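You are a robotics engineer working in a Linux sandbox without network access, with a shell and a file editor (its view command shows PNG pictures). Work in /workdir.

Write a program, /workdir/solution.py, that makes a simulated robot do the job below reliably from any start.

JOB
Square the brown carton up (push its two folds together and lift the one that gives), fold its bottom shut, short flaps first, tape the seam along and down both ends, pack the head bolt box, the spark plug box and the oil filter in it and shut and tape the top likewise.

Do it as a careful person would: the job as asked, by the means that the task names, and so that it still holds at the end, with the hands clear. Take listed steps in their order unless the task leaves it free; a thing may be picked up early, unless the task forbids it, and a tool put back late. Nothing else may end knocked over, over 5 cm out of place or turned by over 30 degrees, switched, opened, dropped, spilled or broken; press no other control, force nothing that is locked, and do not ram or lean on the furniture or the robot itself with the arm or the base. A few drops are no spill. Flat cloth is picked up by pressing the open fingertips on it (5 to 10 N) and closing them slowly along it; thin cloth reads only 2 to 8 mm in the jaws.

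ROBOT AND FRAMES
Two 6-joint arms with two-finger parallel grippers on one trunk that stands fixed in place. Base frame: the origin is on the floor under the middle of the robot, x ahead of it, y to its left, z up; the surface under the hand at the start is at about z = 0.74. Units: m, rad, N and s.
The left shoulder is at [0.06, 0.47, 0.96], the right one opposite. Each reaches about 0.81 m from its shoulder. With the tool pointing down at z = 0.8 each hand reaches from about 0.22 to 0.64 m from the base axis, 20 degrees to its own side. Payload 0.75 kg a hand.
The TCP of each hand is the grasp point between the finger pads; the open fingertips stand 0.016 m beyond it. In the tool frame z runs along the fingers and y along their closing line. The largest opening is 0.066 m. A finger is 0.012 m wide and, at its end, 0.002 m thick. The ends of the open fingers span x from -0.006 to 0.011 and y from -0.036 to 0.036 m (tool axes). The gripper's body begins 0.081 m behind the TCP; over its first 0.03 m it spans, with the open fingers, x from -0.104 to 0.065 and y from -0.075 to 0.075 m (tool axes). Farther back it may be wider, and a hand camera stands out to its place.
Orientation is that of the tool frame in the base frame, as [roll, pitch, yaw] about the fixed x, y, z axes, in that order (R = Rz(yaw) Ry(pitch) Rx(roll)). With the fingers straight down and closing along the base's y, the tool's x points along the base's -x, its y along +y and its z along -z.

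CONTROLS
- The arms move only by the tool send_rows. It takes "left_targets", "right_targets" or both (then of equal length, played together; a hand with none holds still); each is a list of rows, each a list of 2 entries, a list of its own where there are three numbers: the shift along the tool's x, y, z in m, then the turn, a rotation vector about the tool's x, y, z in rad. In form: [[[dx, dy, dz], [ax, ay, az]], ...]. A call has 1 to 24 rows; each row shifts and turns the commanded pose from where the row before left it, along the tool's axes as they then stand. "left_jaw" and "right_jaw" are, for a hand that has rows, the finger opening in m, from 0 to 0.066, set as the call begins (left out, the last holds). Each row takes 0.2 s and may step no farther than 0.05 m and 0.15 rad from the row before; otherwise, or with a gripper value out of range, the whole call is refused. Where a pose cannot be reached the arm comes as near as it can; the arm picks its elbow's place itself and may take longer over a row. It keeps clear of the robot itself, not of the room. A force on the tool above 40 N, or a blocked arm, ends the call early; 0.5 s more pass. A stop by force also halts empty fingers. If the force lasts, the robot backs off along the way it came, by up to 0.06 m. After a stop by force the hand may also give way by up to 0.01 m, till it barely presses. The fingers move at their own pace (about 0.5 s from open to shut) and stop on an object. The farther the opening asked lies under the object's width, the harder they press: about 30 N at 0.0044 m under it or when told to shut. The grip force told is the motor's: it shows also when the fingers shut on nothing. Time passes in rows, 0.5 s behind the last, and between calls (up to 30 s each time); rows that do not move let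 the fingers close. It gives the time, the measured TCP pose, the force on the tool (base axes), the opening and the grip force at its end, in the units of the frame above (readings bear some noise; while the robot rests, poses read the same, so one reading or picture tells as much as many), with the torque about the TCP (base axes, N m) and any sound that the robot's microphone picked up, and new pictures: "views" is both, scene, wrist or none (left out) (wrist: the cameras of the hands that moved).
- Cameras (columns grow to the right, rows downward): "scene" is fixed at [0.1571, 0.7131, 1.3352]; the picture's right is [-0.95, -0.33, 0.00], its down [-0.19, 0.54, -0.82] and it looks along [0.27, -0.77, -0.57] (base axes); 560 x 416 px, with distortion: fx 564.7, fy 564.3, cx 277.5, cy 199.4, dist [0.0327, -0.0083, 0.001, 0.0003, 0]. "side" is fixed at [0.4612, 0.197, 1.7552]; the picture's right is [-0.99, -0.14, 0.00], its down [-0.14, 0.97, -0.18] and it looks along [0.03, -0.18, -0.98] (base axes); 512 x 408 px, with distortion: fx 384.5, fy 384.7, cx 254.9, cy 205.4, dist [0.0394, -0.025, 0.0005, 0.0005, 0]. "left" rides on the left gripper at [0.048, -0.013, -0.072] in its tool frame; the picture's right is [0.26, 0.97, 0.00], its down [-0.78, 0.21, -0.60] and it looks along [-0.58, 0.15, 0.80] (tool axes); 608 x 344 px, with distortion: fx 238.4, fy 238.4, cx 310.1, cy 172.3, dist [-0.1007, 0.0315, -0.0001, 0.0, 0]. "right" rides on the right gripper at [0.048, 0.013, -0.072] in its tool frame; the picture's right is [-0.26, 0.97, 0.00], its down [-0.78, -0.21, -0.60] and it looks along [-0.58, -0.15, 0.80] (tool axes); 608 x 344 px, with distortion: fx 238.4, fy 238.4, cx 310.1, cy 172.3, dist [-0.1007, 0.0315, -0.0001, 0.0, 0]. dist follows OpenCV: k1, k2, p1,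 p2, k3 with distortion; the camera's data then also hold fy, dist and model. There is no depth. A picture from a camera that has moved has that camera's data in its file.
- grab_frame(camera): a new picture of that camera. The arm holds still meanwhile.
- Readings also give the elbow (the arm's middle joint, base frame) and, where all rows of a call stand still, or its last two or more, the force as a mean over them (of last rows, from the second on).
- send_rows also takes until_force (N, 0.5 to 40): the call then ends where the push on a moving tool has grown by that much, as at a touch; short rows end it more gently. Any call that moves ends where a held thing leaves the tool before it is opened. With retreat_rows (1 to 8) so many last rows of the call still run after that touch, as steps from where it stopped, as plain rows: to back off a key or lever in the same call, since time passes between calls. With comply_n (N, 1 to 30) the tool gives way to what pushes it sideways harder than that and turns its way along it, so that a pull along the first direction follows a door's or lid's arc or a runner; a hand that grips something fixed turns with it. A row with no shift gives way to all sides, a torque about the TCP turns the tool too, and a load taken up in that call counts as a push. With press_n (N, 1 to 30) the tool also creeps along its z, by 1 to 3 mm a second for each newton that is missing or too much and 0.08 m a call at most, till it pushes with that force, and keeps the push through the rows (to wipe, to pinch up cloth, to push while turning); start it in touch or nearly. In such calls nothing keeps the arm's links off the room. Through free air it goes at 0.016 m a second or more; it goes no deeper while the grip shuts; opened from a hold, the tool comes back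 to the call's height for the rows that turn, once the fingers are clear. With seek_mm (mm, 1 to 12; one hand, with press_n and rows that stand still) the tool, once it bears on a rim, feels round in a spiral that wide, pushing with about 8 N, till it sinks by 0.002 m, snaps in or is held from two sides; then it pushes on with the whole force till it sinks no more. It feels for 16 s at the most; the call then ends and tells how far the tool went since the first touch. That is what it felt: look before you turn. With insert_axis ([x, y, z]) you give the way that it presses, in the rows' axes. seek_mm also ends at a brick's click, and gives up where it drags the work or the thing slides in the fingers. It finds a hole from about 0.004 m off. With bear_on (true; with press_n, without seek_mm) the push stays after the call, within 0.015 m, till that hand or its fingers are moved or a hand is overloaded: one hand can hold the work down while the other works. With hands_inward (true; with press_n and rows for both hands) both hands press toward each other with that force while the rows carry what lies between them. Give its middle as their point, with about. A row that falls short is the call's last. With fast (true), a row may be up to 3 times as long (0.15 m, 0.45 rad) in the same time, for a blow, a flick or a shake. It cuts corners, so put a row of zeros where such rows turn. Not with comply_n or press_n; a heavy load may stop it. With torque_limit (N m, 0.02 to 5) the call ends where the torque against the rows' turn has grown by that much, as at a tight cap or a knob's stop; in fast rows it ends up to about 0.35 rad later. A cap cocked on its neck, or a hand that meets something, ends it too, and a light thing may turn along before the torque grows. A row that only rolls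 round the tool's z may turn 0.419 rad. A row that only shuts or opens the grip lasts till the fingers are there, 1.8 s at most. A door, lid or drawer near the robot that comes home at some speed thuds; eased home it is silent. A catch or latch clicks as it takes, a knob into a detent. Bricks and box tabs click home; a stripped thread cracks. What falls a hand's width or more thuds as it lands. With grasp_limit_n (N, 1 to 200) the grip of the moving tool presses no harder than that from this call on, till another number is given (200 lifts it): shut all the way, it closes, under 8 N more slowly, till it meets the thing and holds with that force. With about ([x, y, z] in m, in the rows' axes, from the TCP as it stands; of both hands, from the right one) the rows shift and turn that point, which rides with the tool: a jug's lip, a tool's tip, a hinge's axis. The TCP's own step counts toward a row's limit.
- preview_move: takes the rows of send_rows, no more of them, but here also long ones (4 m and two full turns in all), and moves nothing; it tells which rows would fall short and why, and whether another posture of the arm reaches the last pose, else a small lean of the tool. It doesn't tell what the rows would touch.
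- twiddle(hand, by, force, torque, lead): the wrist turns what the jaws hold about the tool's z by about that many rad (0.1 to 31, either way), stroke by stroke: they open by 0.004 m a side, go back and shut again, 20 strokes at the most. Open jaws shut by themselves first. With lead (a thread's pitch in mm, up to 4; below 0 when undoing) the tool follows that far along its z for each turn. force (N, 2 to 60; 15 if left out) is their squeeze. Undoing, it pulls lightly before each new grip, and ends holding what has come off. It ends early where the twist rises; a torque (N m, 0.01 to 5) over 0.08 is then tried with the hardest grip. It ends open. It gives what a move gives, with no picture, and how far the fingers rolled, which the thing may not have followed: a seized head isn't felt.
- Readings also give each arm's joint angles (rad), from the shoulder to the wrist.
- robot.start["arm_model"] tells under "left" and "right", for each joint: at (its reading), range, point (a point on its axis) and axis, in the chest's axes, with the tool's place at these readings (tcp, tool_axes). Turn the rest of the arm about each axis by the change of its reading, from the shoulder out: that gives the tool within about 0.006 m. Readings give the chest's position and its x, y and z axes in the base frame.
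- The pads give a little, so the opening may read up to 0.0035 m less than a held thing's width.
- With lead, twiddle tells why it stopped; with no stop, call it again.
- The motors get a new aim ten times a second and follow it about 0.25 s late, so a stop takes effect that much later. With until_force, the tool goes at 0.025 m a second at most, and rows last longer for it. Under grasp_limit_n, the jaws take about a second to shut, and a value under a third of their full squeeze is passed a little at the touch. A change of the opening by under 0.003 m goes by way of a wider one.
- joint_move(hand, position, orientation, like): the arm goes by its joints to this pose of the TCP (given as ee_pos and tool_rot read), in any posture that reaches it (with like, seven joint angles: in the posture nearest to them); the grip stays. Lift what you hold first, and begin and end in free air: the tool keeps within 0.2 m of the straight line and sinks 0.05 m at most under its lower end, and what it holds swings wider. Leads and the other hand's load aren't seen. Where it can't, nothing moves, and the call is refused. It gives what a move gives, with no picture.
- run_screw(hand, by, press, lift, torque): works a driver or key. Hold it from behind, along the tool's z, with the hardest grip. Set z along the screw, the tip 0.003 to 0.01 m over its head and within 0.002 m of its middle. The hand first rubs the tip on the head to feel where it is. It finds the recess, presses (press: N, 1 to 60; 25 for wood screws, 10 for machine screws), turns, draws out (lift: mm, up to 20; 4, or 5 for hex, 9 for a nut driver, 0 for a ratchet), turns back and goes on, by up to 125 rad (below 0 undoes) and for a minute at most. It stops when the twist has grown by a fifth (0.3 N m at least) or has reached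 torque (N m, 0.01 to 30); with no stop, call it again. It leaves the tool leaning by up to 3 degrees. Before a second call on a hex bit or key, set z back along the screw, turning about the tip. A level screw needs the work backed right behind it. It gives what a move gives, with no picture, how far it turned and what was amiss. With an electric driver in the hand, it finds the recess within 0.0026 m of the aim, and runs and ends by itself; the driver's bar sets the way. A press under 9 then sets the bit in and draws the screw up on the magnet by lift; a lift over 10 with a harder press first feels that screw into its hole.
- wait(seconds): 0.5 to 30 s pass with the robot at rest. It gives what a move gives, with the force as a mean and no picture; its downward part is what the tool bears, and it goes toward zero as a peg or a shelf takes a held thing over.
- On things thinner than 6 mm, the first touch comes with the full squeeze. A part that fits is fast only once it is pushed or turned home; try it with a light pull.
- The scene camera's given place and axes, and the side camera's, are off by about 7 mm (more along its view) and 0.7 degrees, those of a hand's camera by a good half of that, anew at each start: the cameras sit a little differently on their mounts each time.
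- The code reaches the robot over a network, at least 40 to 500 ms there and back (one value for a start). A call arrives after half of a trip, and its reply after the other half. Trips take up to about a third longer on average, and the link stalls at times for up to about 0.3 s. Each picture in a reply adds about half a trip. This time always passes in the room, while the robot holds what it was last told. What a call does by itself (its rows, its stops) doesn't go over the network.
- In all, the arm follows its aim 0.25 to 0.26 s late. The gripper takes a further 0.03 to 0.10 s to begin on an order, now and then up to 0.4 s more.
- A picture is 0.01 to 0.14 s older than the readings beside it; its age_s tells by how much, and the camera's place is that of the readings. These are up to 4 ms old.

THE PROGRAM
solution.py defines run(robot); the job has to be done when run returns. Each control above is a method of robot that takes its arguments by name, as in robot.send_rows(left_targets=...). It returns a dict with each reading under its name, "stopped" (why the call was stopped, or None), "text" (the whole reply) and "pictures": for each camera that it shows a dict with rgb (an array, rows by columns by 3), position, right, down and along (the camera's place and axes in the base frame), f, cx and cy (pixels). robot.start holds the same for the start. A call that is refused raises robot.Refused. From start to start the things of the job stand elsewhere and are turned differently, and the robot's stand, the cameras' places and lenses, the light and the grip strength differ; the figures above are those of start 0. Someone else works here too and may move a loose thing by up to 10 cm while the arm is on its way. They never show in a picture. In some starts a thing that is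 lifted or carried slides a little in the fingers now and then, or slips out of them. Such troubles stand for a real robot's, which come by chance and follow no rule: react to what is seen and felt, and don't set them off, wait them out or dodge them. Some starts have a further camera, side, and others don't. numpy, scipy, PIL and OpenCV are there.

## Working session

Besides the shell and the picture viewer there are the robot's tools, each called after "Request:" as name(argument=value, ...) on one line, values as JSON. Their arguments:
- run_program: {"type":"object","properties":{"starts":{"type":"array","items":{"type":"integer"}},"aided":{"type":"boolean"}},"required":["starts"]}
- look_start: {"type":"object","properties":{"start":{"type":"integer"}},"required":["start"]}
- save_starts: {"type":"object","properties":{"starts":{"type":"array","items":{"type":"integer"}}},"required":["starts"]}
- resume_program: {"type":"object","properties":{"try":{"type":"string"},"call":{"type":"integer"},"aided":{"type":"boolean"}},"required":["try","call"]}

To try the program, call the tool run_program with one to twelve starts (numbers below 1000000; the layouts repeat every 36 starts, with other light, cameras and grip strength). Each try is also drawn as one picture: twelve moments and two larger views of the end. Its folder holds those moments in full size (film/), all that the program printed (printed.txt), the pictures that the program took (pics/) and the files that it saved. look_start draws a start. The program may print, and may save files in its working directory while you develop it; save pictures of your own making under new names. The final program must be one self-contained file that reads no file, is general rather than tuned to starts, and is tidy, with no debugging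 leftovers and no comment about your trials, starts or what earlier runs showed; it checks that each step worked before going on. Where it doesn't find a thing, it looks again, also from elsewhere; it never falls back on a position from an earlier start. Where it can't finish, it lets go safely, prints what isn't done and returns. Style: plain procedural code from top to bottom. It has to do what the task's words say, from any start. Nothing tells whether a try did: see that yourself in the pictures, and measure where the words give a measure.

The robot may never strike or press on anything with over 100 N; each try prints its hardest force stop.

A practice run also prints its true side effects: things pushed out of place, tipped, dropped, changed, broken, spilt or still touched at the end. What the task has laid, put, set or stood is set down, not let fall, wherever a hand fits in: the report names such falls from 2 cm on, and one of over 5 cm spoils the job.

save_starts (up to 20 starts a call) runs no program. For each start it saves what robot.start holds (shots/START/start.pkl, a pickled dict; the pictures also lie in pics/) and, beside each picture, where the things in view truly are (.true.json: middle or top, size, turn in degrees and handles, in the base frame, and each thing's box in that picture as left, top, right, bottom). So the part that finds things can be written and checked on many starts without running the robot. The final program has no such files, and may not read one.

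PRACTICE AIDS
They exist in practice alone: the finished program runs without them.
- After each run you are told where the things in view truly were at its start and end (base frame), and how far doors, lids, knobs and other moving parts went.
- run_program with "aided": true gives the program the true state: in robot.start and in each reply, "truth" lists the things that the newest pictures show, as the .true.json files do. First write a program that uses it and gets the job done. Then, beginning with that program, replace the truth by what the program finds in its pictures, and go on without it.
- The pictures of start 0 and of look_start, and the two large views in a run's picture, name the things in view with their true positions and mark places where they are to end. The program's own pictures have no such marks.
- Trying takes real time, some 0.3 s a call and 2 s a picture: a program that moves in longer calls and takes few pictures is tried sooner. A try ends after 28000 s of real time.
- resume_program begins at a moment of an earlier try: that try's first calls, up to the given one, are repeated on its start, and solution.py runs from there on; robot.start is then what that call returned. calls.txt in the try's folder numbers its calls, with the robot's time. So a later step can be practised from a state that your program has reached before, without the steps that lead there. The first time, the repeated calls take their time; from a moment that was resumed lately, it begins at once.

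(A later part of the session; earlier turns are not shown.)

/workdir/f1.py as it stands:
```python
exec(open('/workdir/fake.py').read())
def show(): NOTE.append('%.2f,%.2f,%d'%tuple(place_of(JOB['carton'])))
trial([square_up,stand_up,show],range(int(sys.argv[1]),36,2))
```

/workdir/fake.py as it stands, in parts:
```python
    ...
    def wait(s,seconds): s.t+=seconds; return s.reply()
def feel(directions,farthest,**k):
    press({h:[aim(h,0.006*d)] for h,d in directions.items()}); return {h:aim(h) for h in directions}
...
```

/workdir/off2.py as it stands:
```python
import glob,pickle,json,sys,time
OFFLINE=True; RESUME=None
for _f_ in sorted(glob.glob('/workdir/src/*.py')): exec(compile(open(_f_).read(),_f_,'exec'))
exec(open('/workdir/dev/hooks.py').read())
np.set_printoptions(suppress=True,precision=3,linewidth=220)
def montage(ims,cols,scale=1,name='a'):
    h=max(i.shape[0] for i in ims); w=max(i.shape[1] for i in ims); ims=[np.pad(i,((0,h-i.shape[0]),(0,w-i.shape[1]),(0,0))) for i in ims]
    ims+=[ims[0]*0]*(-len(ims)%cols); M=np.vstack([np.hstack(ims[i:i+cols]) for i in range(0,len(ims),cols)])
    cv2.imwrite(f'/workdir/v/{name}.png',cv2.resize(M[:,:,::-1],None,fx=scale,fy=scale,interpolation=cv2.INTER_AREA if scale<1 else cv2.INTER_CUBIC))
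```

```bash
cd /workdir; cat dev/hooks.py dev/r1.py mk2.py lg.sh show.sh mont.py
```

```text
import pickle, base64, time, traceback, sys
DEV = {'log': None, 'n': 0, 'truth': {}, 't0': time.time()}
def _f(v):
    if isinstance(v, np.ndarray):
        if v.shape == (4, 4): return 'T(%s|%s)' % (np.round(origin(v), 3), np.round(Rotation.from_matrix(v[:3, :3]).as_euler('xyz', degrees=True)).astype(int))
        return np.array2string(v, precision=3, suppress_small=True, max_line_width=300)
    if isinstance(v, (float, np.floating)): return '%.4g' % v
    if isinstance(v, (tuple, list)): return '(' + ' '.join(_f(x) for x in v) + ')'
    if isinstance(v, dict): return '{' + ' '.join('%s:%s' % (k, _f(x)) for k, x in v.items()) + '}'
    return str(v)
def dbg(*a):
    if DEV['log'] is None: DEV['log'] = open('log.txt', 'w') if 'OFFLINE' not in globals() else sys.stdout
    print(*[_f(x) for x in a], file=DEV['log'], flush=True)
def dbg_reply(paths):
    r = ROBOT['reply']
    extra = [l.split(' (the readings')[0] for l in r['text'].split('\n') if l and not l.startswith(('left_', 'right_', 'clock', 'chest', 'right joints', 'left joints', 'stops so'))]
    s = '  .%d t%.0f' % (DEV['n'], r['clock'])
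    for h in paths:
        DEV.setdefault('loads', []).append((h, joints(h, ARM[h]['command'], bend_of(h))[0], motor_joints(h, r), r[h + '_ft_force'], r[h + '_wrist_torque'], DEV['n']))
        m = where(h); a = forward(h, ARM[h]['q'])[0]
        s += ' %s %s e%s r%s F%s g%.1f' % (h[0], np.round(origin(m), 3), np.round((origin(m) - origin(a)) * 1000).astype(int), np.round(np.degrees(rotation_vector(m @ inverse(a)))).astype(int), np.round(r[h + '_ft_force']).astype(int), r[h + '_finger_gap'] * 1000)
    dbg(s, *extra)
class Counter:
    def __init__(s, r): s._r = r
    def __getattr__(s, k):
        v = getattr(s._r, k)
        if k in ('start', 'Refused'): return v
        def f(*a, **kw):
            DEV['n'] += 1; r = v(*a, **kw)
            DEV['fresh'] = {t['name']: t for t in r.get('truth') or []} or DEV.get('fresh', {})
            DEV['truth'].update(DEV['fresh'])
            return r
        return f
STATE = ('ARM', 'OBSTACLES', 'CAMERA', 'JOB')
def dbg_mark(name):
    st = {k: globals()[k] for k in STATE if k in globals()}
    st.update(n=DEV['n'], name=name, truth=DEV['truth'], reply={k: v for k, v in ROBOT['reply'].items() if k not in ('pictures', 'truth')})
    pickle.dump(st, open('mark_%s.pkl' % name, 'wb')); dbg('MARK', name, DEV['n'], 'real %.0f s' % (time.time() - DEV['t0']), 'cpu %.0f' % time.process_time())
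def dbg_begin(robot):
    DEV['truth'].update({t['name']: t for t in robot.start.get('truth') or []})
    start_arms(Counter(robot))
    if not RESUME: return None
    st = pickle.loads(base64.b64decode(RESUME)); DEV['n'] = st['n']; DEV['truth'].update(st['truth']); ROBOT['reply'] = st['reply']
    for k in STATE:
        if k in st: globals()[k].clear(); globals()[k].update(st[k])
    return st['name']
def dbg_truth(tag='', cam='side'):
    """an extra picture, only for the truth"""
    try: r = ROBOT['robot'].grab_frame(camera=cam)
    except Exception: r = ROBOT['robot'].grab_frame(camera='scene')
    dbg_state(tag)
def dbg_state(tag=''):
    T = DEV.get('fresh', {}); c = T.get('brown carton', {})
    dbg('##', tag, c.get('centre'), c.get('yaw'), c.get('tilt'), ' '.join('%s=%d' % (''.join(w[0] for w in n[13:].replace(' flap', '').replace('bottom', 'B').replace('top', 'T').split()), t['now']) for n, t in sorted(T.items()) if 'now' in t))
def dbg_view(view): DEV.setdefault('views', []).append(dict({k: v for k, v in view.items() if k != 'colours'}, n=DEV['n'], truth=DEV.get('fresh')))
def dbg_draw(shape, view, T, edge, k=2):
    im = cv2.resize(view['rgb'], None, fx=k, fy=k, interpolation=cv2.INTER_CUBIC)
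    for _, c in shape:
        n = len(c) // 2
        for i, j in [(a + o, (a + 1) % n + o) for o in (0, n) for a in range(n)] + ([(a, a + n) for a in range(n)] if n == 4 else []):
            P = np.linspace(c[i], c[j], 8)
            if (((P - origin(T)) @ axis(T, 2)) > 0.02).all():
                cv2.polylines(im, [np.clip((distort(view, flatten(T, P)) + 0.5) * k * 16 - 8, -1e5, 1e5).astype(np.int32)], False, (0, 255, 255), 1, cv2.LINE_AA, 4)
    if edge is not None:
        for p, e in zip(edge[3], misses(shape, [view], [T], [edge])[0]): cv2.circle(im, tuple(((p + 0.5) * k).astype(int).tolist()), 2, (0, 0, 255) if abs(e) < 2 else (255, 0, 0), -1)
    return im
def dbg_fit(shape, views, eyes, edges): DEV['fit'] = (shape, views, eyes, edges)
def dbg_ims(k=2):
    shape, views, eyes, edges = DEV['fit']
    return [dbg_draw(shape, *a, k) for a in zip(views, eyes, edges)]
def dbg_gauge():
    return DEV.get('gauge', np.eye(4))
def dbg_save(tag):
    if 'OFFLINE' in globals(): return
    DEV['k'] = DEV.get('k', 0) + 1
    ims = dbg_ims(1); h = max(i.shape[0] for i in ims)
    cv2.imwrite('fit_%03d_%s.jpg' % (DEV['n'], tag.replace(' ', '')), np.hstack([np.pad(i, ((0, h - i.shape[0]), (0, 0), (0, 0))) for i in ims[-3:]])[:, :, ::-1])
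def dbg_thing(name, place, doubt, share):
    t = DEV['truth'].get(name if name != 'tape gun' else 'red tape gun')
    dbg('THING', name, place, 'doubt', doubt * vec(1000, 1000, 1), 'share', share, 'true', t and (t['centre'], t['yaw'], t.get('tilt'))); dbg_save(name)
def dbg_carton(figures, doubt, share, n):
    dbg('CARTON', figures, 'doubt', np.round(doubt * np.r_[1000, 1000, np.ones(len(doubt) - 2)], 1), 'share', share, 'fits', n); dbg_state(); dbg_save('carton')
def dbg_check(d, share):
    dbg('CHECK', d * vec(1000, 1000, 1), 'share', share); dbg_save('check')
def stages(robot, steps):
    at = dbg_begin(robot); names = [n for n, _ in steps]
    try:
        for n, f in steps[names.index(at) + 1 if at else 0:]:
            f(); dbg_mark(n)
    except Exception:
        dbg(traceback.format_exc()); print(traceback.format_exc()[-300:])
    pickle.dump(DEV.get('loads', []), open('loads.pkl', 'wb'))
    pickle.dump(DEV.get('views', [])[-40:], open('views.pkl', 'wb'))
def dbg_leaflet(place, views):
    t = DEV['truth'].get('leaflet')
    dbg('LEAFLET', place, origin(lying(*place) @ shift(0.0965, 0, 0))[:2], 'true', t and (t['centre'], t['yaw'] + 90), match(probes(leaflet_shape(lying(0, 0, 0))), lying(*place, 0)[None], views))
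def run(robot): stages(robot,[('survey',survey),('square',square_up),('stand',stand_up),('seen',lambda:(withdraw(*HANDS),find_standing()))])
#!/usr/bin/env python3
# mk2.py [dev files...] [@run:mark] | final
import sys,base64,pickle,glob,re
out=''.join(open(f).read() for f in sorted(glob.glob('/workdir/src/*.py')));res='RESUME=None\n'
if sys.argv[1:]==['final']:
    out=''.join(l for l in out.splitlines(True) if not l.strip().startswith('dbg')); assert 'dbg' not in out
    out=out.rstrip('\n')+'\n'
else:
    out+=open('/workdir/dev/hooks.py').read()
    for a in sys.argv[1:]:
        if a.startswith('@'):
            run,m=a[1:].split(':'); d=sorted(glob.glob(f'/workdir/runs/{run}*'))[-1]; b=open(f'{d}/mark_{m}.pkl','rb').read()
            res='RESUME=%r\n'%base64.b64encode(b).decode(); print('resume',d.split('/')[-1],pickle.loads(b)['n'])
        else: out+=open(f'/workdir/dev/{a}.py').read()
    out+=res
open('/workdir/solution.py','w').write(out); compile(out,'s','exec')
#!/bin/bash
# lg.sh run [from-pattern] : short logs
for d in /workdir/runs/$1*; do echo "== $(basename $d)"; awk -v p="${2:-.}" '$0~p{f=1} f' $d/log.txt | grep -v -E '^  \.[0-9]+ t.*g[0-9.]+$|^  File|^    |^Traceback|^calibrated|^THING' | sed 's/ (the readings are.*//' | cut -c1-${W:-150}; done
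#!/bin/bash
# show.sh cols scale [grep pattern] [skip]
R=${RUN:-$(ls -d /workdir/runs/* | tail -1)}
cut -c1-${W:-170} $R/log.txt | sed 's/(the readings are from.*//' | tail -n ${N:-70}
grep -A12 Traceback $R/printed.txt
python3 /workdir/mont.py /workdir/v/a.png ${1:-4} ${2:-0.7} $(ls $R/pics/*.png | grep -v '/000_' | grep -E "${3:-.}" | tail -n ${4:-16})
import sys, cv2, numpy as np
def mont(files, out, cols=3, scale=1.0, labels=True):
    ims=[]
    for f in files:
        im=cv2.imread(f)
        if im is None: continue
        if scale!=1: im=cv2.resize(im,None,fx=scale,fy=scale,interpolation=cv2.INTER_CUBIC if scale>1 else cv2.INTER_AREA)
        if labels:
            lab='/'.join(f.split('/')[-3:]).replace('/pics','').replace('.png','')
            cv2.putText(im,lab,(3,14),0,0.45,(0,0,0),3);cv2.putText(im,lab,(3,14),0,0.45,(0,255,255),1)
        ims.append(im)
    h=max(i.shape[0] for i in ims); w=max(i.shape[1] for i in ims)
    cols=min(cols,len(ims))
    rows=(len(ims)+cols-1)//cols
    M=np.zeros((rows*h,cols*w,3),np.uint8)
    for k,im in enumerate(ims):
        r,c=divmod(k,cols); M[r*h:r*h+im.shape[0],c*w:c*w+im.shape[1]]=im
    cv2.imwrite(out,M)
if __name__=='__main__':
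    mont(sys.argv[4:],sys.argv[1],int(sys.argv[2]),float(sys.argv[3]))
```

```bash
cd /workdir; sed -i 's/def feel(directions,farthest,\*\*k)/def feel(directions,farthest,*a,**k)/' fake.py; export OMP_NUM_THREADS=1; (timeout 560 python3 f1.py 0 > v/f0.txt 2>&1 & timeout 560 python3 f1.py 1 > v/f1.txt 2>&1; wait); sort -n v/f0.txt v/f1.txt
```

```text
 0 | 0.8/0.7 | 0.6/1.0 | 0.43,-0.09,-100   sim 94 cpu 1
 1 | drag>0.39,-0.06,-94 1.0/0.7 0.8/1.0 | 0.9/1.0 | 0.38,-0.17,-94   sim 120 cpu 2
 2 | drag>0.38,-0.08,-94 1.0/1.0 0.8/1.0 | 1.0/0.9 | 0.37,-0.15,-94   sim 122 cpu 2
 3 | 0.7/1.0 | 0.8/1.0 | 0.39,-0.23,-86   sim 90 cpu 0
 4 | drag>0.39,-0.08,-86 1.0/0.6 0.8/1.0 | 1.0/1.0 | 0.39,-0.19,-86   sim 118 cpu 1
 5 | drag>0.47,-0.10,-86 0.8/1.0 0.8/1.0 | 0.7/0.9 | 0.47,-0.14,-86   sim 113 cpu 1
 6 | drag>0.38,-0.10,-94 1.0/0.5 0.7/0.7 | 0.9/1.0 | 0.38,-0.17,-94   sim 117 cpu 4
 7 | drag>0.40,-0.08,-94 1.0/1.0 0.8/1.0 | 0.7/1.0 | 0.39,-0.19,-94   sim 117 cpu 1
 8 | 0.7/1.0 | 0.7/1.0 | 0.32,-0.25,-95   sim 89 cpu 0
 9 | drag>0.42,-0.08,-86 0.9/0.8 0.8/1.0 | 0.8/1.0 | 0.43,-0.19,-86   sim 116 cpu 1
10 | drag>0.36,-0.10,-86 1.0/1.0 0.7/1.0 | 1.0/1.0 | 0.37,-0.21,-86   sim 123 cpu 3
11 | drag>0.40,-0.12,-78 1.0/1.0 0.7/1.0 | 0.9/0.7 | 0.43,-0.23,-78   sim 117 cpu 3
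12 | drag>0.35,-0.16,-86 0.6/1.0 0.6/1.0 | 0.7/1.0 | 0.36,-0.27,-86   sim 118 cpu 8
13 | drag>0.37,-0.08,-86 1.0/1.0 0.8/0.8 | 1.0/1.0 | 0.38,-0.19,-86   sim 118 cpu 1
14 | drag>0.42,-0.08,-86 0.9/1.0 0.8/0.8 | 0.8/1.0 | 0.43,-0.19,-86   sim 118 cpu 1
15 | drag>0.38,-0.12,-86 0.5/1.0 0.8/1.0 | 0.8/1.0 | 0.39,-0.23,-86   sim 119 cpu 1
16 | drag>0.38,-0.08,-86 1.0/1.0 0.8/1.0 | 1.0/1.0 | 0.39,-0.19,-86   sim 118 cpu 1
17 | drag>0.40,-0.14,-86 0.9/1.0 0.8/1.0 | 0.8/1.0 | 0.40,-0.21,-86   sim 113 cpu 2
18 | drag>0.39,-0.08,-86 1.0/1.0 0.8/1.0 | 1.0/1.0 | 0.40,-0.19,-86   sim 115 cpu 1
19 | drag>0.38,-0.06,-94 1.0/1.0 0.8/1.0 | 1.0/1.0 | 0.37,-0.17,-94   sim 118 cpu 1
20 | drag>0.38,-0.08,-86 1.0/1.0 0.8/1.0 | 1.0/1.0 | 0.39,-0.19,-86   sim 116 cpu 1
21 | drag>0.37,-0.20,-86 0.5/1.0 drag>None 0.4/0.5 | 0.5/1.0 | 0.37,-0.27,-86   sim 118 cpu 24
22 | drag>0.38,-0.06,-86 1.0/1.0 0.8/1.0 | 1.0/1.0 | 0.39,-0.17,-86   sim 117 cpu 1
23 | drag>0.35,-0.18,-86 0.5/1.0 0.7/1.0 | 0.8/1.0 | 0.36,-0.25,-86   sim 120 cpu 9
24 | drag>0.38,-0.06,-94 1.0/1.0 0.8/1.0 | 1.0/1.0 | 0.37,-0.17,-94   sim 119 cpu 1
25 | drag>0.41,-0.12,-86 0.7/1.0 0.8/1.0 | 0.9/1.0 | 0.41,-0.19,-86   sim 116 cpu 1
26 | drag>0.39,-0.08,-86 1.0/1.0 0.8/0.7 | 1.0/1.0 | 0.40,-0.19,-86   sim 116 cpu 1
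27 | drag>0.40,-0.08,-94 1.0/1.0 0.8/1.0 | 0.7/1.0 | 0.39,-0.19,-94   sim 116 cpu 1
28 | drag>0.38,-0.16,-86 0.9/0.7 0.7/0.9 | 0.8/1.0 | 0.39,-0.23,-86   sim 119 cpu 1
29 | drag>0.35,-0.04,-86 1.0/1.0 0.8/0.8 | 1.0/1.0 | 0.35,-0.15,-86   sim 117 cpu 1
30 | drag>0.38,-0.08,-86 1.0/1.0 0.8/1.0 | 1.0/1.0 | 0.39,-0.19,-86   sim 117 cpu 1
31 | drag>0.37,-0.08,-86 0.8/1.0 0.8/1.0 | 1.0/1.0 | 0.38,-0.19,-86   sim 121 cpu 2
32 | drag>0.36,-0.08,-86 0.2/1.0 0.5/1.0 | 1.0/1.0 | 0.37,-0.19,-86   sim 118 cpu 6
33 | drag>0.42,-0.08,-86 0.8/1.0 0.8/1.0 | 0.8/1.0 | 0.42,-0.19,-86   sim 116 cpu 1
34 | drag>0.37,-0.08,-86 1.0/1.0 0.8/1.0 | 1.0/1.0 | 0.38,-0.19,-86   sim 117 cpu 1
35 | drag>0.35,-0.14,-86 1.0/1.0 0.6/1.0 | 0.9/1.0 | 0.35,-0.25,-86   sim 115 cpu 8
```

```bash
cd /workdir; cat dev/e9.py dev/e11.py dev/e14.py dev/e15.py
```

```text
def stood(): pass
def track(steps,**kw): return path({h:[s[h] for s in steps] for h in steps[0]},**kw)
def upright():
    a,b=A(*TR['brown carton left wall']['centre']),A(*TR['brown carton right wall']['centre']); c=(a+b)/2; u=unit((b-a)*A(1,1,0)); w=np.cross(EZ,u)
    return c,u,w,np.degrees(np.arctan2(u[1],u[0]))
def pad(p,R,n,s=0,gap=0):
    lift=0.006*abs(n@R[:,0])+0.002*(max(0,-s*n@R[:,1]) if s else abs(n@R[:,1]))
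    return p+n*lift-R@A(0,s*gap/2,0.016),R
def flap(hinge,inward,a,r,out=0):
    t=rad(a); n=EZ*np.sin(t)-inward*np.cos(t)
    return hinge+r*(inward*np.sin(t)+EZ*np.cos(t))+(0.002+out)*n,n
def pinched():
    c,u,w,yaw=upright(); G=0.06; T=rad(25)
    def at(a,b):
        out={}
        for h,i in (('left',u),('right',-u)):
            z=i*np.sin(T)-EZ*np.cos(T); y=i*np.cos(T)+EZ*np.sin(T)
            out[h]=(c+(a-0.112)*i+(0.047+b)*EZ-G/2*y-0.016*z,frame(z,-w))
        return out
    seq=[at(-0.04,0.11),at(-0.025,0.06)]+[at(r*np.sin(rad(a))-0.004*np.cos(rad(a)),r*np.cos(rad(a))+0.004*np.sin(rad(a))) for a in range(0,91,10) for r in [0.06-0.028*a/90]]+[at(0.032,-0.007)]
    for h in ('left','right'): ready(h,[s[h] for s in seq],G)
    fly(seq[1]); snap('side','near'); track(seq[2:],step=0.012); settle('left','right'); snap('side','down')
    for g in (0.035,0.018):
        go({h:aim(h) for h in seq[0]},jaws={'left':g,'right':g}); snap('side',g)
    S['robot'].wait(seconds=20); snap('scene','held')
    go({h:aim(h) for h in seq[0]},jaws={'left':0.05,'right':0.05})
    go({h:aim(h,-0.11*aim(h)[1][:,2]) for h in seq[0]},step=0.015); snap('side','free')
def shut():
    c,u,w,yaw=upright(); RL=frame(tool(yaw+20,42)[:,2],-w); RR=frame(tool(yaw+180+12,42)[:,2],-w)
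    def at(a,r,out=0):
        return {h:(lambda p,n:pad(p,R,n))(*flap(c-s*0.077*w+0.0505*EZ,s*w,a,r,out)) for h,s,R in (('left',1,RL),('right',-1,RR))}
    seq=[at(0,0.13,0.03),at(0,0.062,0.024)]+[at(a,0.062-max(0,a-60)*0.0004) for a in range(0,91,10)]
    for h in ('left','right'): ready(h,[s[h] for s in seq],0)
    fly(seq[1]); settle('left','right'); snap('side','near'); track(seq[2:6],step=0.012); snap('side',30); track(seq[6:9],step=0.012); snap('side',60); track(seq[9:],step=0.012); settle('left','right')
    feel({'left':-EZ,'right':-EZ},0.02,step=0.003,limit=0.002); snap('side','both'); snap('scene')
    S['robot'].wait(seconds=15)
def straddle(c,u,w,az,z,at=0): return (lambda R:(c+at*u+(0.0525+z+0.006*abs(R[2,0]))*EZ-0.016*R[:,2],R))(tool(az,35))
def held():
    c,u,w,yaw=upright(); K['c']=c,u,w,yaw
    seq=[straddle(c,u,w,yaw+30,z,-0.03) for z in (0.07,0.055,0.002)]
    fly({'right':aim('right',0.08*EZ+0.02*w),'left':aim('left',0.08*EZ-0.02*w)},step=0.015); snap('side','free'); fly({'right':aim('right',0.02*EZ+0.1*u)})
    ready('left',seq,0.066); fly({'left':seq[1]}); snap('side','over'); go({'left':seq[2]},step=0.01); settle('left'); snap('side','down')
    path({'left':[straddle(c,u,w,yaw+a,0.002,-0.03+0.025*(a-30)/27) for a in (40,50,57)]},step=0.01)
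    feel({'left':-EZ},0.02,step=0.003,limit=0.004); snap('side','pressed')
    snap('scene')
def gun(cam='scene',tag=''):
    r=snap(cam,tag); g=TR['red tape gun']; p,R=pose('right'); c=A(*g['centre']); h=A(*g['handles'][0])
    log('   gun',g['centre'],g['yaw'],g['tilt'],'in tool: c',np.round(R.T@(c-p)*1000),'h',np.round(R.T@(h-p)*1000),[n for n in TR if 'carton' not in n and 'cloth' not in n and n not in K['names']])
    return r
def inhand():
    g=TR['red tape gun']; p,R=pose('right'); h=R.T@(A(*g['handles'][0])-p); c=R.T@(A(*g['centre'])-p)
    d=np.arctan2(-(c-h)[0],(c-h)[2]); X=Ry(-d)@np.column_stack([EZ,EY,-EX]); K['X']=X; K['roller']=h+X@A(0.2355,-0.033,0); log('inhand',np.degrees(d))
def gunpose(c,lean,t=-EY):
    l=rad(lean); x=-EZ*np.cos(l)-t*np.sin(l); y=-t*np.cos(l)+EZ*np.sin(l); R=np.column_stack([x,y,np.cross(x,y)])@K['X'].T
    return c-R@K['roller'],R
def armed():
    K['names']=list(TR); g=TR['red tape gun']; Gr=Rz(rad(g['yaw'])); Gp=A(*g['centre'])
    R=tool(g['yaw'],90); p=Gp+Gr@A(-0.10,-0.017,0.010)
    fly({'right':aim('right',0.05*EZ-0.1*EY)})
    ready('right',[(p+0.25*EZ,R),(p,R)],0.066)
    fly({'right':(p+0.05*EZ,R)})
    fly({'right':(p,R)},step=0.015)
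    go({'right':aim('right')},jaws={'right':0}); S['r']=S['robot'].wait(seconds=1); gun('right')
    path({'right':[(p+Gr@A(0.18*(1-np.cos(a)),0,0.28*np.sin(a)),R) for a in rad(np.arange(10,91,10))]},step=0.025); gun('right')
    q=A(0.52,-0.44,1.06)
    fly({'right':(q,tool(0,22))}); gun('side')
    fly({'right':(q,tool(0,48))}); gun('side'); inhand()
def run(robot): stages(robot,[stood,pinched,shut,held])
def upright():
    t=TR['brown carton']; yaw=t['yaw']; u=Rz(rad(yaw))[:,0]; w=np.cross(EZ,u); b=rad(TR['brown carton left wall']['now'])
    return A(*t['centre'])+0.077*(w*np.sin(b)+u*np.cos(b)),u,w,yaw
def ends(c,yaw,half,el=35):
    u=Rz(rad(yaw))[:,0]
    return {h:pad(c-s*half*u,tool(yaw+90-90*s,50+5*s),-s*u) for h,s in (('left',1),('right',-1))}
def turned():
    c,u,w,yaw=upright(); c1=c+0.005*EZ; c2=A(0.41,-0.15,c1[2])
    fly({'right':aim('right',0.08*EZ+0.02*w),'left':aim('left',0.08*EZ-0.02*w)},step=0.015)
    fly({'right':aim('right',0.02*EZ+0.14*u),'left':aim('left',0.02*EZ-0.14*u)})
    seq=[ends(c1+0.12*EZ,yaw,0.16),ends(c1,yaw,0.135),ends(c1,yaw,0.107)]+[ends(c1+(c2-c1)*t+0.015*EZ,yaw+(-45-yaw)*t,0.107) for t in np.linspace(0,1,7)]+[ends(c2-0.002*EZ,-45,0.107),ends(c2,-45,0.135)]
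    for h in ('left','right'): ready(h,[s[h] for s in seq],0.066)
    fly(seq[1]); go(seq[2],step=0.006); snap('side','held'); track(seq[3:-2],step=0.015); snap('side','turned'); go(seq[-2],step=0.006); go(seq[-1],step=0.006)
    fly({'left':aim('left',0.12*EZ),'right':aim('right',A(-0.06,-0.08,0.10))}); snap('side','free')
def held():
    c,u,w,yaw=upright(); K['c']=c,u,w,yaw
    seq=[straddle(c,u,w,yaw-35,z,-0.03) for z in (0.09,0.055,0.002)]
    ready('left',seq,0.066); fly({'left':seq[1]}); go({'left':seq[2]},step=0.01); settle('left')
    feel({'left':-EZ},0.02,step=0.003,limit=0.004); snap('side','pressed')
def inhand():
    g=TR['red tape gun']; p,R=pose('right'); h=R.T@(A(*g['handles'][0])-p); c=R.T@(A(*g['centre'])-p)
    d=np.arctan2((c-h)[0],(c-h)[2]); X=Rz(np.pi)@Ry(-d)@np.column_stack([EZ,EY,-EX]); K['X']=X; K['roller']=h+X@A(0.2355,-0.033,0); log('inhand',np.degrees(d))
def armed():
    K['names']=list(TR); g=TR['red tape gun']; Gr=Rz(rad(g['yaw'])); Gp=A(*g['centre'])
    p=Gp+Gr@A(-0.10,-0.017,0.010)
    for off in (0,3,-3,6,-6,9,-9):
        R=tool(g['yaw']+off,90,180)
        if abs(ik('right',p,R)[5])<2.97: break
    ready('right',[(p+0.25*EZ,R),(p,R)],0.066)
    fly({'right':(p+0.05*EZ,R)})
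    fly({'right':(p,R)},step=0.015)
    go({'right':aim('right')},jaws={'right':0}); S['r']=S['robot'].wait(seconds=1); gun('right')
    path({'right':[(p+Gr@A(0.12*(1-np.cos(a)),0,0.30*np.sin(a)),Rz(rad(g['yaw']))@Ry(rad(10)*np.sin(a))@Rz(-rad(g['yaw']))@R) for a in rad(np.arange(10,91,10))]},step=0.025); gun('side'); inhand()
def both(tag): gun('scene',tag); S['robot'].grab_frame(camera='side')
def G(a,z,lean):
    c,u,w,yaw=K['c']; return gunpose(c-a*u+(0.0525+z)*EZ,lean,-u)
def near():
    r=0.0125; p,R=aim('right'); q=S['right']['q']; goal=G(-0.17,0.0,5); d=ik('right',*goal)[5]-q[5]; log(np.degrees(q).round(),np.degrees(d))
    path({'right':[(p,Rz(-d*t)@R) for t in (0.2,0.4,0.6,0.8)]})
    fly({'right':goal}); gun('side'); inhand()
    fly({'right':G(-0.145,-0.05,5)},step=0.02); settle('right'); both('near')
def started():
    r=0.0125
    go({'right':G(-0.114-r+0.008,-0.05,5)},step=0.004); both('touch')
    go({'right':G(-0.114-r+0.008,-0.004,5)},step=0.005); both('up')
    path({'right':[G(-0.114-(r-0.006)*np.cos(a),(r-0.006)*np.sin(a),5+5*a) for a in rad(A(30,60,90))]+[G(-0.07,r-0.006,12)]},step=0.005); both('over')
def laid():
    r=0.0125
    p,R=aim('left'); path({'left':[(p-0.02*R[:,2]+0.02*EZ,R),(p-0.16*R[:,2]+0.02*EZ,R)]},step=0.02); both('left gone')
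    go({'right':G(0.0,r-0.006,30)},step=0.008); both('mid')
    go({'right':G(0.09,r-0.006,42)},step=0.008); both('end')
def run(robot): stages(robot,[shut,turned,held,armed,near,started,laid])
def see(tag,cam='side'): 
    snap(cam,tag); g=TR['red tape gun']; gc=A(*g['centre']); h=A(*g['handles'][0]); c,u,w,yaw=upright()
    d=unit(gc-h); y=unit(u-d*(u@d)); a=np.arctan2(0.017,0.094); gx=d*np.cos(a)-y*np.sin(a); gy=d*np.sin(a)+y*np.cos(a); ro=gc+0.1415*gx-0.05*gy
    log('     roller a,w,z',np.round(A(-(ro-c)@u,(ro-c)@w,(ro-c)[2]-0.0525)*1000),'lean',round(np.degrees(np.arctan2(gx@u,-gx[2]))),g['yaw'],g['tilt'],'Mw %.2f Mt %.2f Mz %.2f'%(moment('right')@w,-moment('right')@u,moment('right')[2]),'left',np.round((pose('left')[0]-aim('left')[0])*1000))
    return A(-(ro-c)@u,(ro-c)@w,(ro-c)[2]-0.0525)
def Gf(a,z,lean,Fa=0,Fz=0):
    c,u,w,yaw=K['c']; l=rad(lean); dr=0.2355*A(-np.cos(l),np.sin(l))-0.033*A(np.sin(l),np.cos(l))
    p=G(a,z,lean)[0]; R=G(a,z,lean+11.5*(dr@A(Fa,Fz)))[1]
    return p-0.004*Fa*u+0.0022*Fz*EZ+0.008*w,R
def ripped(r): return 'heard' in r['text'] and 'rip' in r['text'].split('heard')[-1].split('\n')[0]
r0=0.0125
def probe():
    go({'left':aim('left',-0.03*EZ)},step=0.005); lean=-21
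    for N in (2.5,3.5,4.5,5.5,6.5):
        go({'right':Gf(-0.114-r0-0.003,-0.065,lean)},step=0.01)
        a=go({'right':Gf(-0.114-r0,-0.065,lean,N)},step=0.006); see(N)
        b=go({'right':Gf(-0.114-r0,-0.04,lean,N,1)},step=0.005); see(N)
        if ripped(a) or ripped(b): break
        go({'right':Gf(-0.114-r0-0.003,-0.04,lean)},step=0.01)
    K['N']=N+0.5
def over():
    N=K['N']
    go({'right':Gf(-0.114-r0,0,-21,N,1)},step=0.005); see('top')
    for t in (30,60,90):
        path({'right':[Gf(-0.114-r0*np.cos(a),r0*np.sin(a),-21+t/5,N*np.cos(a)+np.sin(a),np.cos(a)-N*np.sin(a)) for a in rad(A(t-15,t))]},step=0.005); see(t)
    go({'right':Gf(-0.06,r0,10,1,-N)},step=0.006); see('on')
def side():
    c,u,w,yaw=K['c']; N=K['N']
    R=tool(-85,35); at=lambda z:(c+0.066*w-0.0*u+(0.0525+z+0.005)*EZ-0.016*R[:,2],R)
    p,R0=aim('left'); path({'left':[(A(p[0],p[1],at(0.02)[0][2]),R0),at(0.02)]},step=0.012,jaws={'left':0.03}); 
    go({'left':at(-0.045)},step=0.008); see('side')
    go({'right':Gf(0.0,r0,30,1,-N)},step=0.008); see('mid')
    go({'right':Gf(0.10,r0,50,1,-N)},step=0.008); see('end')
def down():
    N=K['N']
    for t in (0,30,60,90):
        path({'right':[Gf(0.114+r0*np.sin(a),r0*np.cos(a),52+t/12,np.cos(a)-N*np.sin(a),-N*np.cos(a)-np.sin(a)) for a in rad(A(max(0,t-15),t))]},step=0.005); see(t)
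    go({'right':Gf(0.114+r0,-0.03,60,-N,-1)},step=0.005); see('down')
    go({'right':Gf(0.114+r0,-0.06,60,-N,-1)},step=0.005); see('down')
    go({'right':Gf(0.114+r0+0.02,-0.06,58)},step=0.008)
    go({'right':Gf(0.114+r0+0.05,0.08,35)},step=0.015); see('away')
    fly({'left':aim('left',0.09*EZ)},step=0.015)
    c,u,w,yaw=K['c']; e=c-0.114*u+0.03*EZ; R=tool(-85,30); fly({'left':(e-0.17*R[:,2]+0.02*w,R)},jaws={'left':0.066}); see('watch','left'); snap('scene')
def run(robot): stages(robot,[near,probe,over,side,down])
def down():
    N=K['N']; c,u,w,yaw=K['c']; L=68
    def put(a,z,dw=0,**k):
        p,R=G(a,z,L); return go({'right':(p+dw*w,R)},step=0.005,**k)
    go({'left':aim('left',-0.015*EZ)},step=0.005); see('top')
    go({'right':Gf(0.13,r0,55,1,-N*0.4)},step=0.005); see('edge')
    a,z=0.14,-0.005; put(a,z); m=see('off'); dw=-m[1]; a+=0.135-m[0]; z+=-0.03-m[2]; put(a,z,dw); m=see('fix')
    for k in range(12):
        a-=0.006; r=put(a,z,dw); m=see(k)
        if ripped(r): break
    for k in range(4):
        z-=0.010; r=put(a,z,dw); m=see('down')
    K['azw']=a,z,dw
def off():
    a,z,dw=K['azw']; c,u,w,yaw=K['c']
    go({'right':G(0.16,-0.05,68)},step=0.008); see('free')
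    go({'right':Gf(0.114+r0+0.03,0.02,45)},step=0.015); see('away')
    go({'right':Gf(0.114+r0+0.0,0.08,25)},step=0.015); see('away')
    fly({'left':aim('left',0.11*EZ)},step=0.015)
    e=c-0.114*u+0.03*EZ; R=tool(-85,30); fly({'left':(e-0.17*R[:,2]+0.02*w,R)},jaws={'left':0.066}); see('watch','left'); snap('scene')
def run(robot): stages(robot,[side,down,off])
```

```bash
cd /workdir; for r in 049 052; do grep -v '^##' runs/${r}*/log.txt | sed 's/ (the readings are.*//' | cut -c1-150 | grep -E 'roller|heard|MARK' | sed 's/\[[-0-9. ]*\] F/F/' | head -60; done; ls runs/052*/pics | tail -30
```

```text
     roller a,w,z [-128.   -0.  -64.] lean -21 139.0 89
     roller a,w,z [-127.    2.  -35.] lean -21 137.0 90
     roller a,w,z [-129.    2.  -64.] lean -20 134.0 91
TEXT ['heard: rip']
     roller a,w,z [-129.    2.  -37.] lean -21 134.0 91
MARK probe 142
TEXT ['heard: rip']
     roller a,w,z [-87.   5.  21.] lean -28 136.0 90
     roller a,w,z [-87.   6.  16.] lean -21 135.0 90
     roller a,w,z [-93.   9.  12.] lean -13 132.0 91
     roller a,w,z [-103.    9.   12.] lean -4 113.0 92
TEXT ['heard: rip, rip, rip']
     roller a,w,z [-45.   9.  12.] lean 7 -22.0 92
MARK over 152
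     roller a,w,z [-42.   9.  12.] lean 7 -21.0 93
TEXT ['heard: rip, rip, rip']
     roller a,w,z [ 9. 13. 12.] lean 27 -36.0 92
TEXT ['heard: rip, rip, rip']
     roller a,w,z [95. 20. 13.] lean 49 -39.0 91
MARK side 159
TEXT ['heard: rip']
     roller a,w,z [110.  18.  12.] lean 50 -40.0 91
     roller a,w,z [102.  17.  14.] lean 56 -40.0 90
     roller a,w,z [95. 13. 12.] lean 60 -41.0 90
     roller a,w,z [90. 12. 14.] lean 64 -41.0 90
TEXT ['heard: rip, rip']
     roller a,w,z [77. 25. 15.] lean 71 -40.0 91
     roller a,w,z [69. 62. 32.] lean 79 -40.0 87
TEXT ['heard: rip']
     roller a,w,z [95. 20. 13.] lean 49 -39.0 91 Mw -2.53 Mt 0.67 Mz -2.03 left [ 5. -8. 66.]
TEXT ['heard: rip']
     roller a,w,z [161.  15. -29.] lean 44 -40.0 90 Mw 0.19 Mt 2.73 Mz -3.29 left [ 5. -8. 66.]
     roller a,w,z [142.  13. -29.] lean 63 -40.0 89 Mw 0.54 Mt 1.78 Mz -3.94 left [ 5. -8. 66.]
     roller a,w,z [135.   5. -29.] lean 63 -40.0 89 Mw 1.99 Mt -0.38 Mz 4.29 left [ 5. -8. 66.]
     roller a,w,z [129.   4. -29.] lean 63 -40.0 89 Mw 2.04 Mt -0.15 Mz 3.59 left [ 5. -8. 66.]
TEXT ['heard: rip']
     roller a,w,z [129.   2. -30.] lean 62 -40.0 90 Mw 2.21 Mt -0.39 Mz 3.98 left [ 5. -8. 66.]
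TEXT ['heard: rip']
     roller a,w,z [129.   5. -41.] lean 61 -40.0 90 Mw 1.04 Mt -0.17 Mz 1.12 left [ 6. -8. 66.]
     roller a,w,z [129.   5. -51.] lean 61 -40.0 90 Mw 0.86 Mt -0.18 Mz 0.85 left [ 6. -8. 66.]
     roller a,w,z [129.   2. -62.] lean 62 -40.0 90 Mw 0.85 Mt -0.23 Mz 0.93 left [ 6. -8. 66.]
     roller a,w,z [129.   2. -72.] lean 62 -40.0 90 Mw 0.87 Mt -0.28 Mz 1.06 left [ 6. -8. 66.]
MARK down 179
     roller a,w,z [164.  11. -76.] lean 62 -41.0 89 Mw 0.23 Mt 1.54 Mz -4.12 left [ 6. -9. 66.]
     roller a,w,z [169.  12.   1.] lean 39 -40.0 90 Mw 1.43 Mt 0.80 Mz 0.41 left [ 6. -9. 66.]
TEXT ['heard: snap']
     roller a,w,z [144.   9.  72.] lean 19 -37.0 91 Mw 0.99 Mt 1.21 Mz 0.08 left [ 6. -9. 66.]
     roller a,w,z [143.   9.  74.] lean 19 -36.0 91 Mw 1.11 Mt 0.58 Mz 0.52 left [ 1. -2.  5.]
MARK off 189
201_side.json
201_side.png
203_side.json
203_side.png
205_side.json
205_side.png
207_side.json
207_side.png
209_side.json
209_side.png
211_side.json
211_side.png
214_side.json
214_side.png
216_side.json
216_side.png
218_side.json
218_side.png
220_side.json
220_side.png
222_side.json
222_side.png
224_side.json
224_side.png
226_side.json
226_side.png
230_left.json
230_left.png
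231_scene.json
231_scene.png
```

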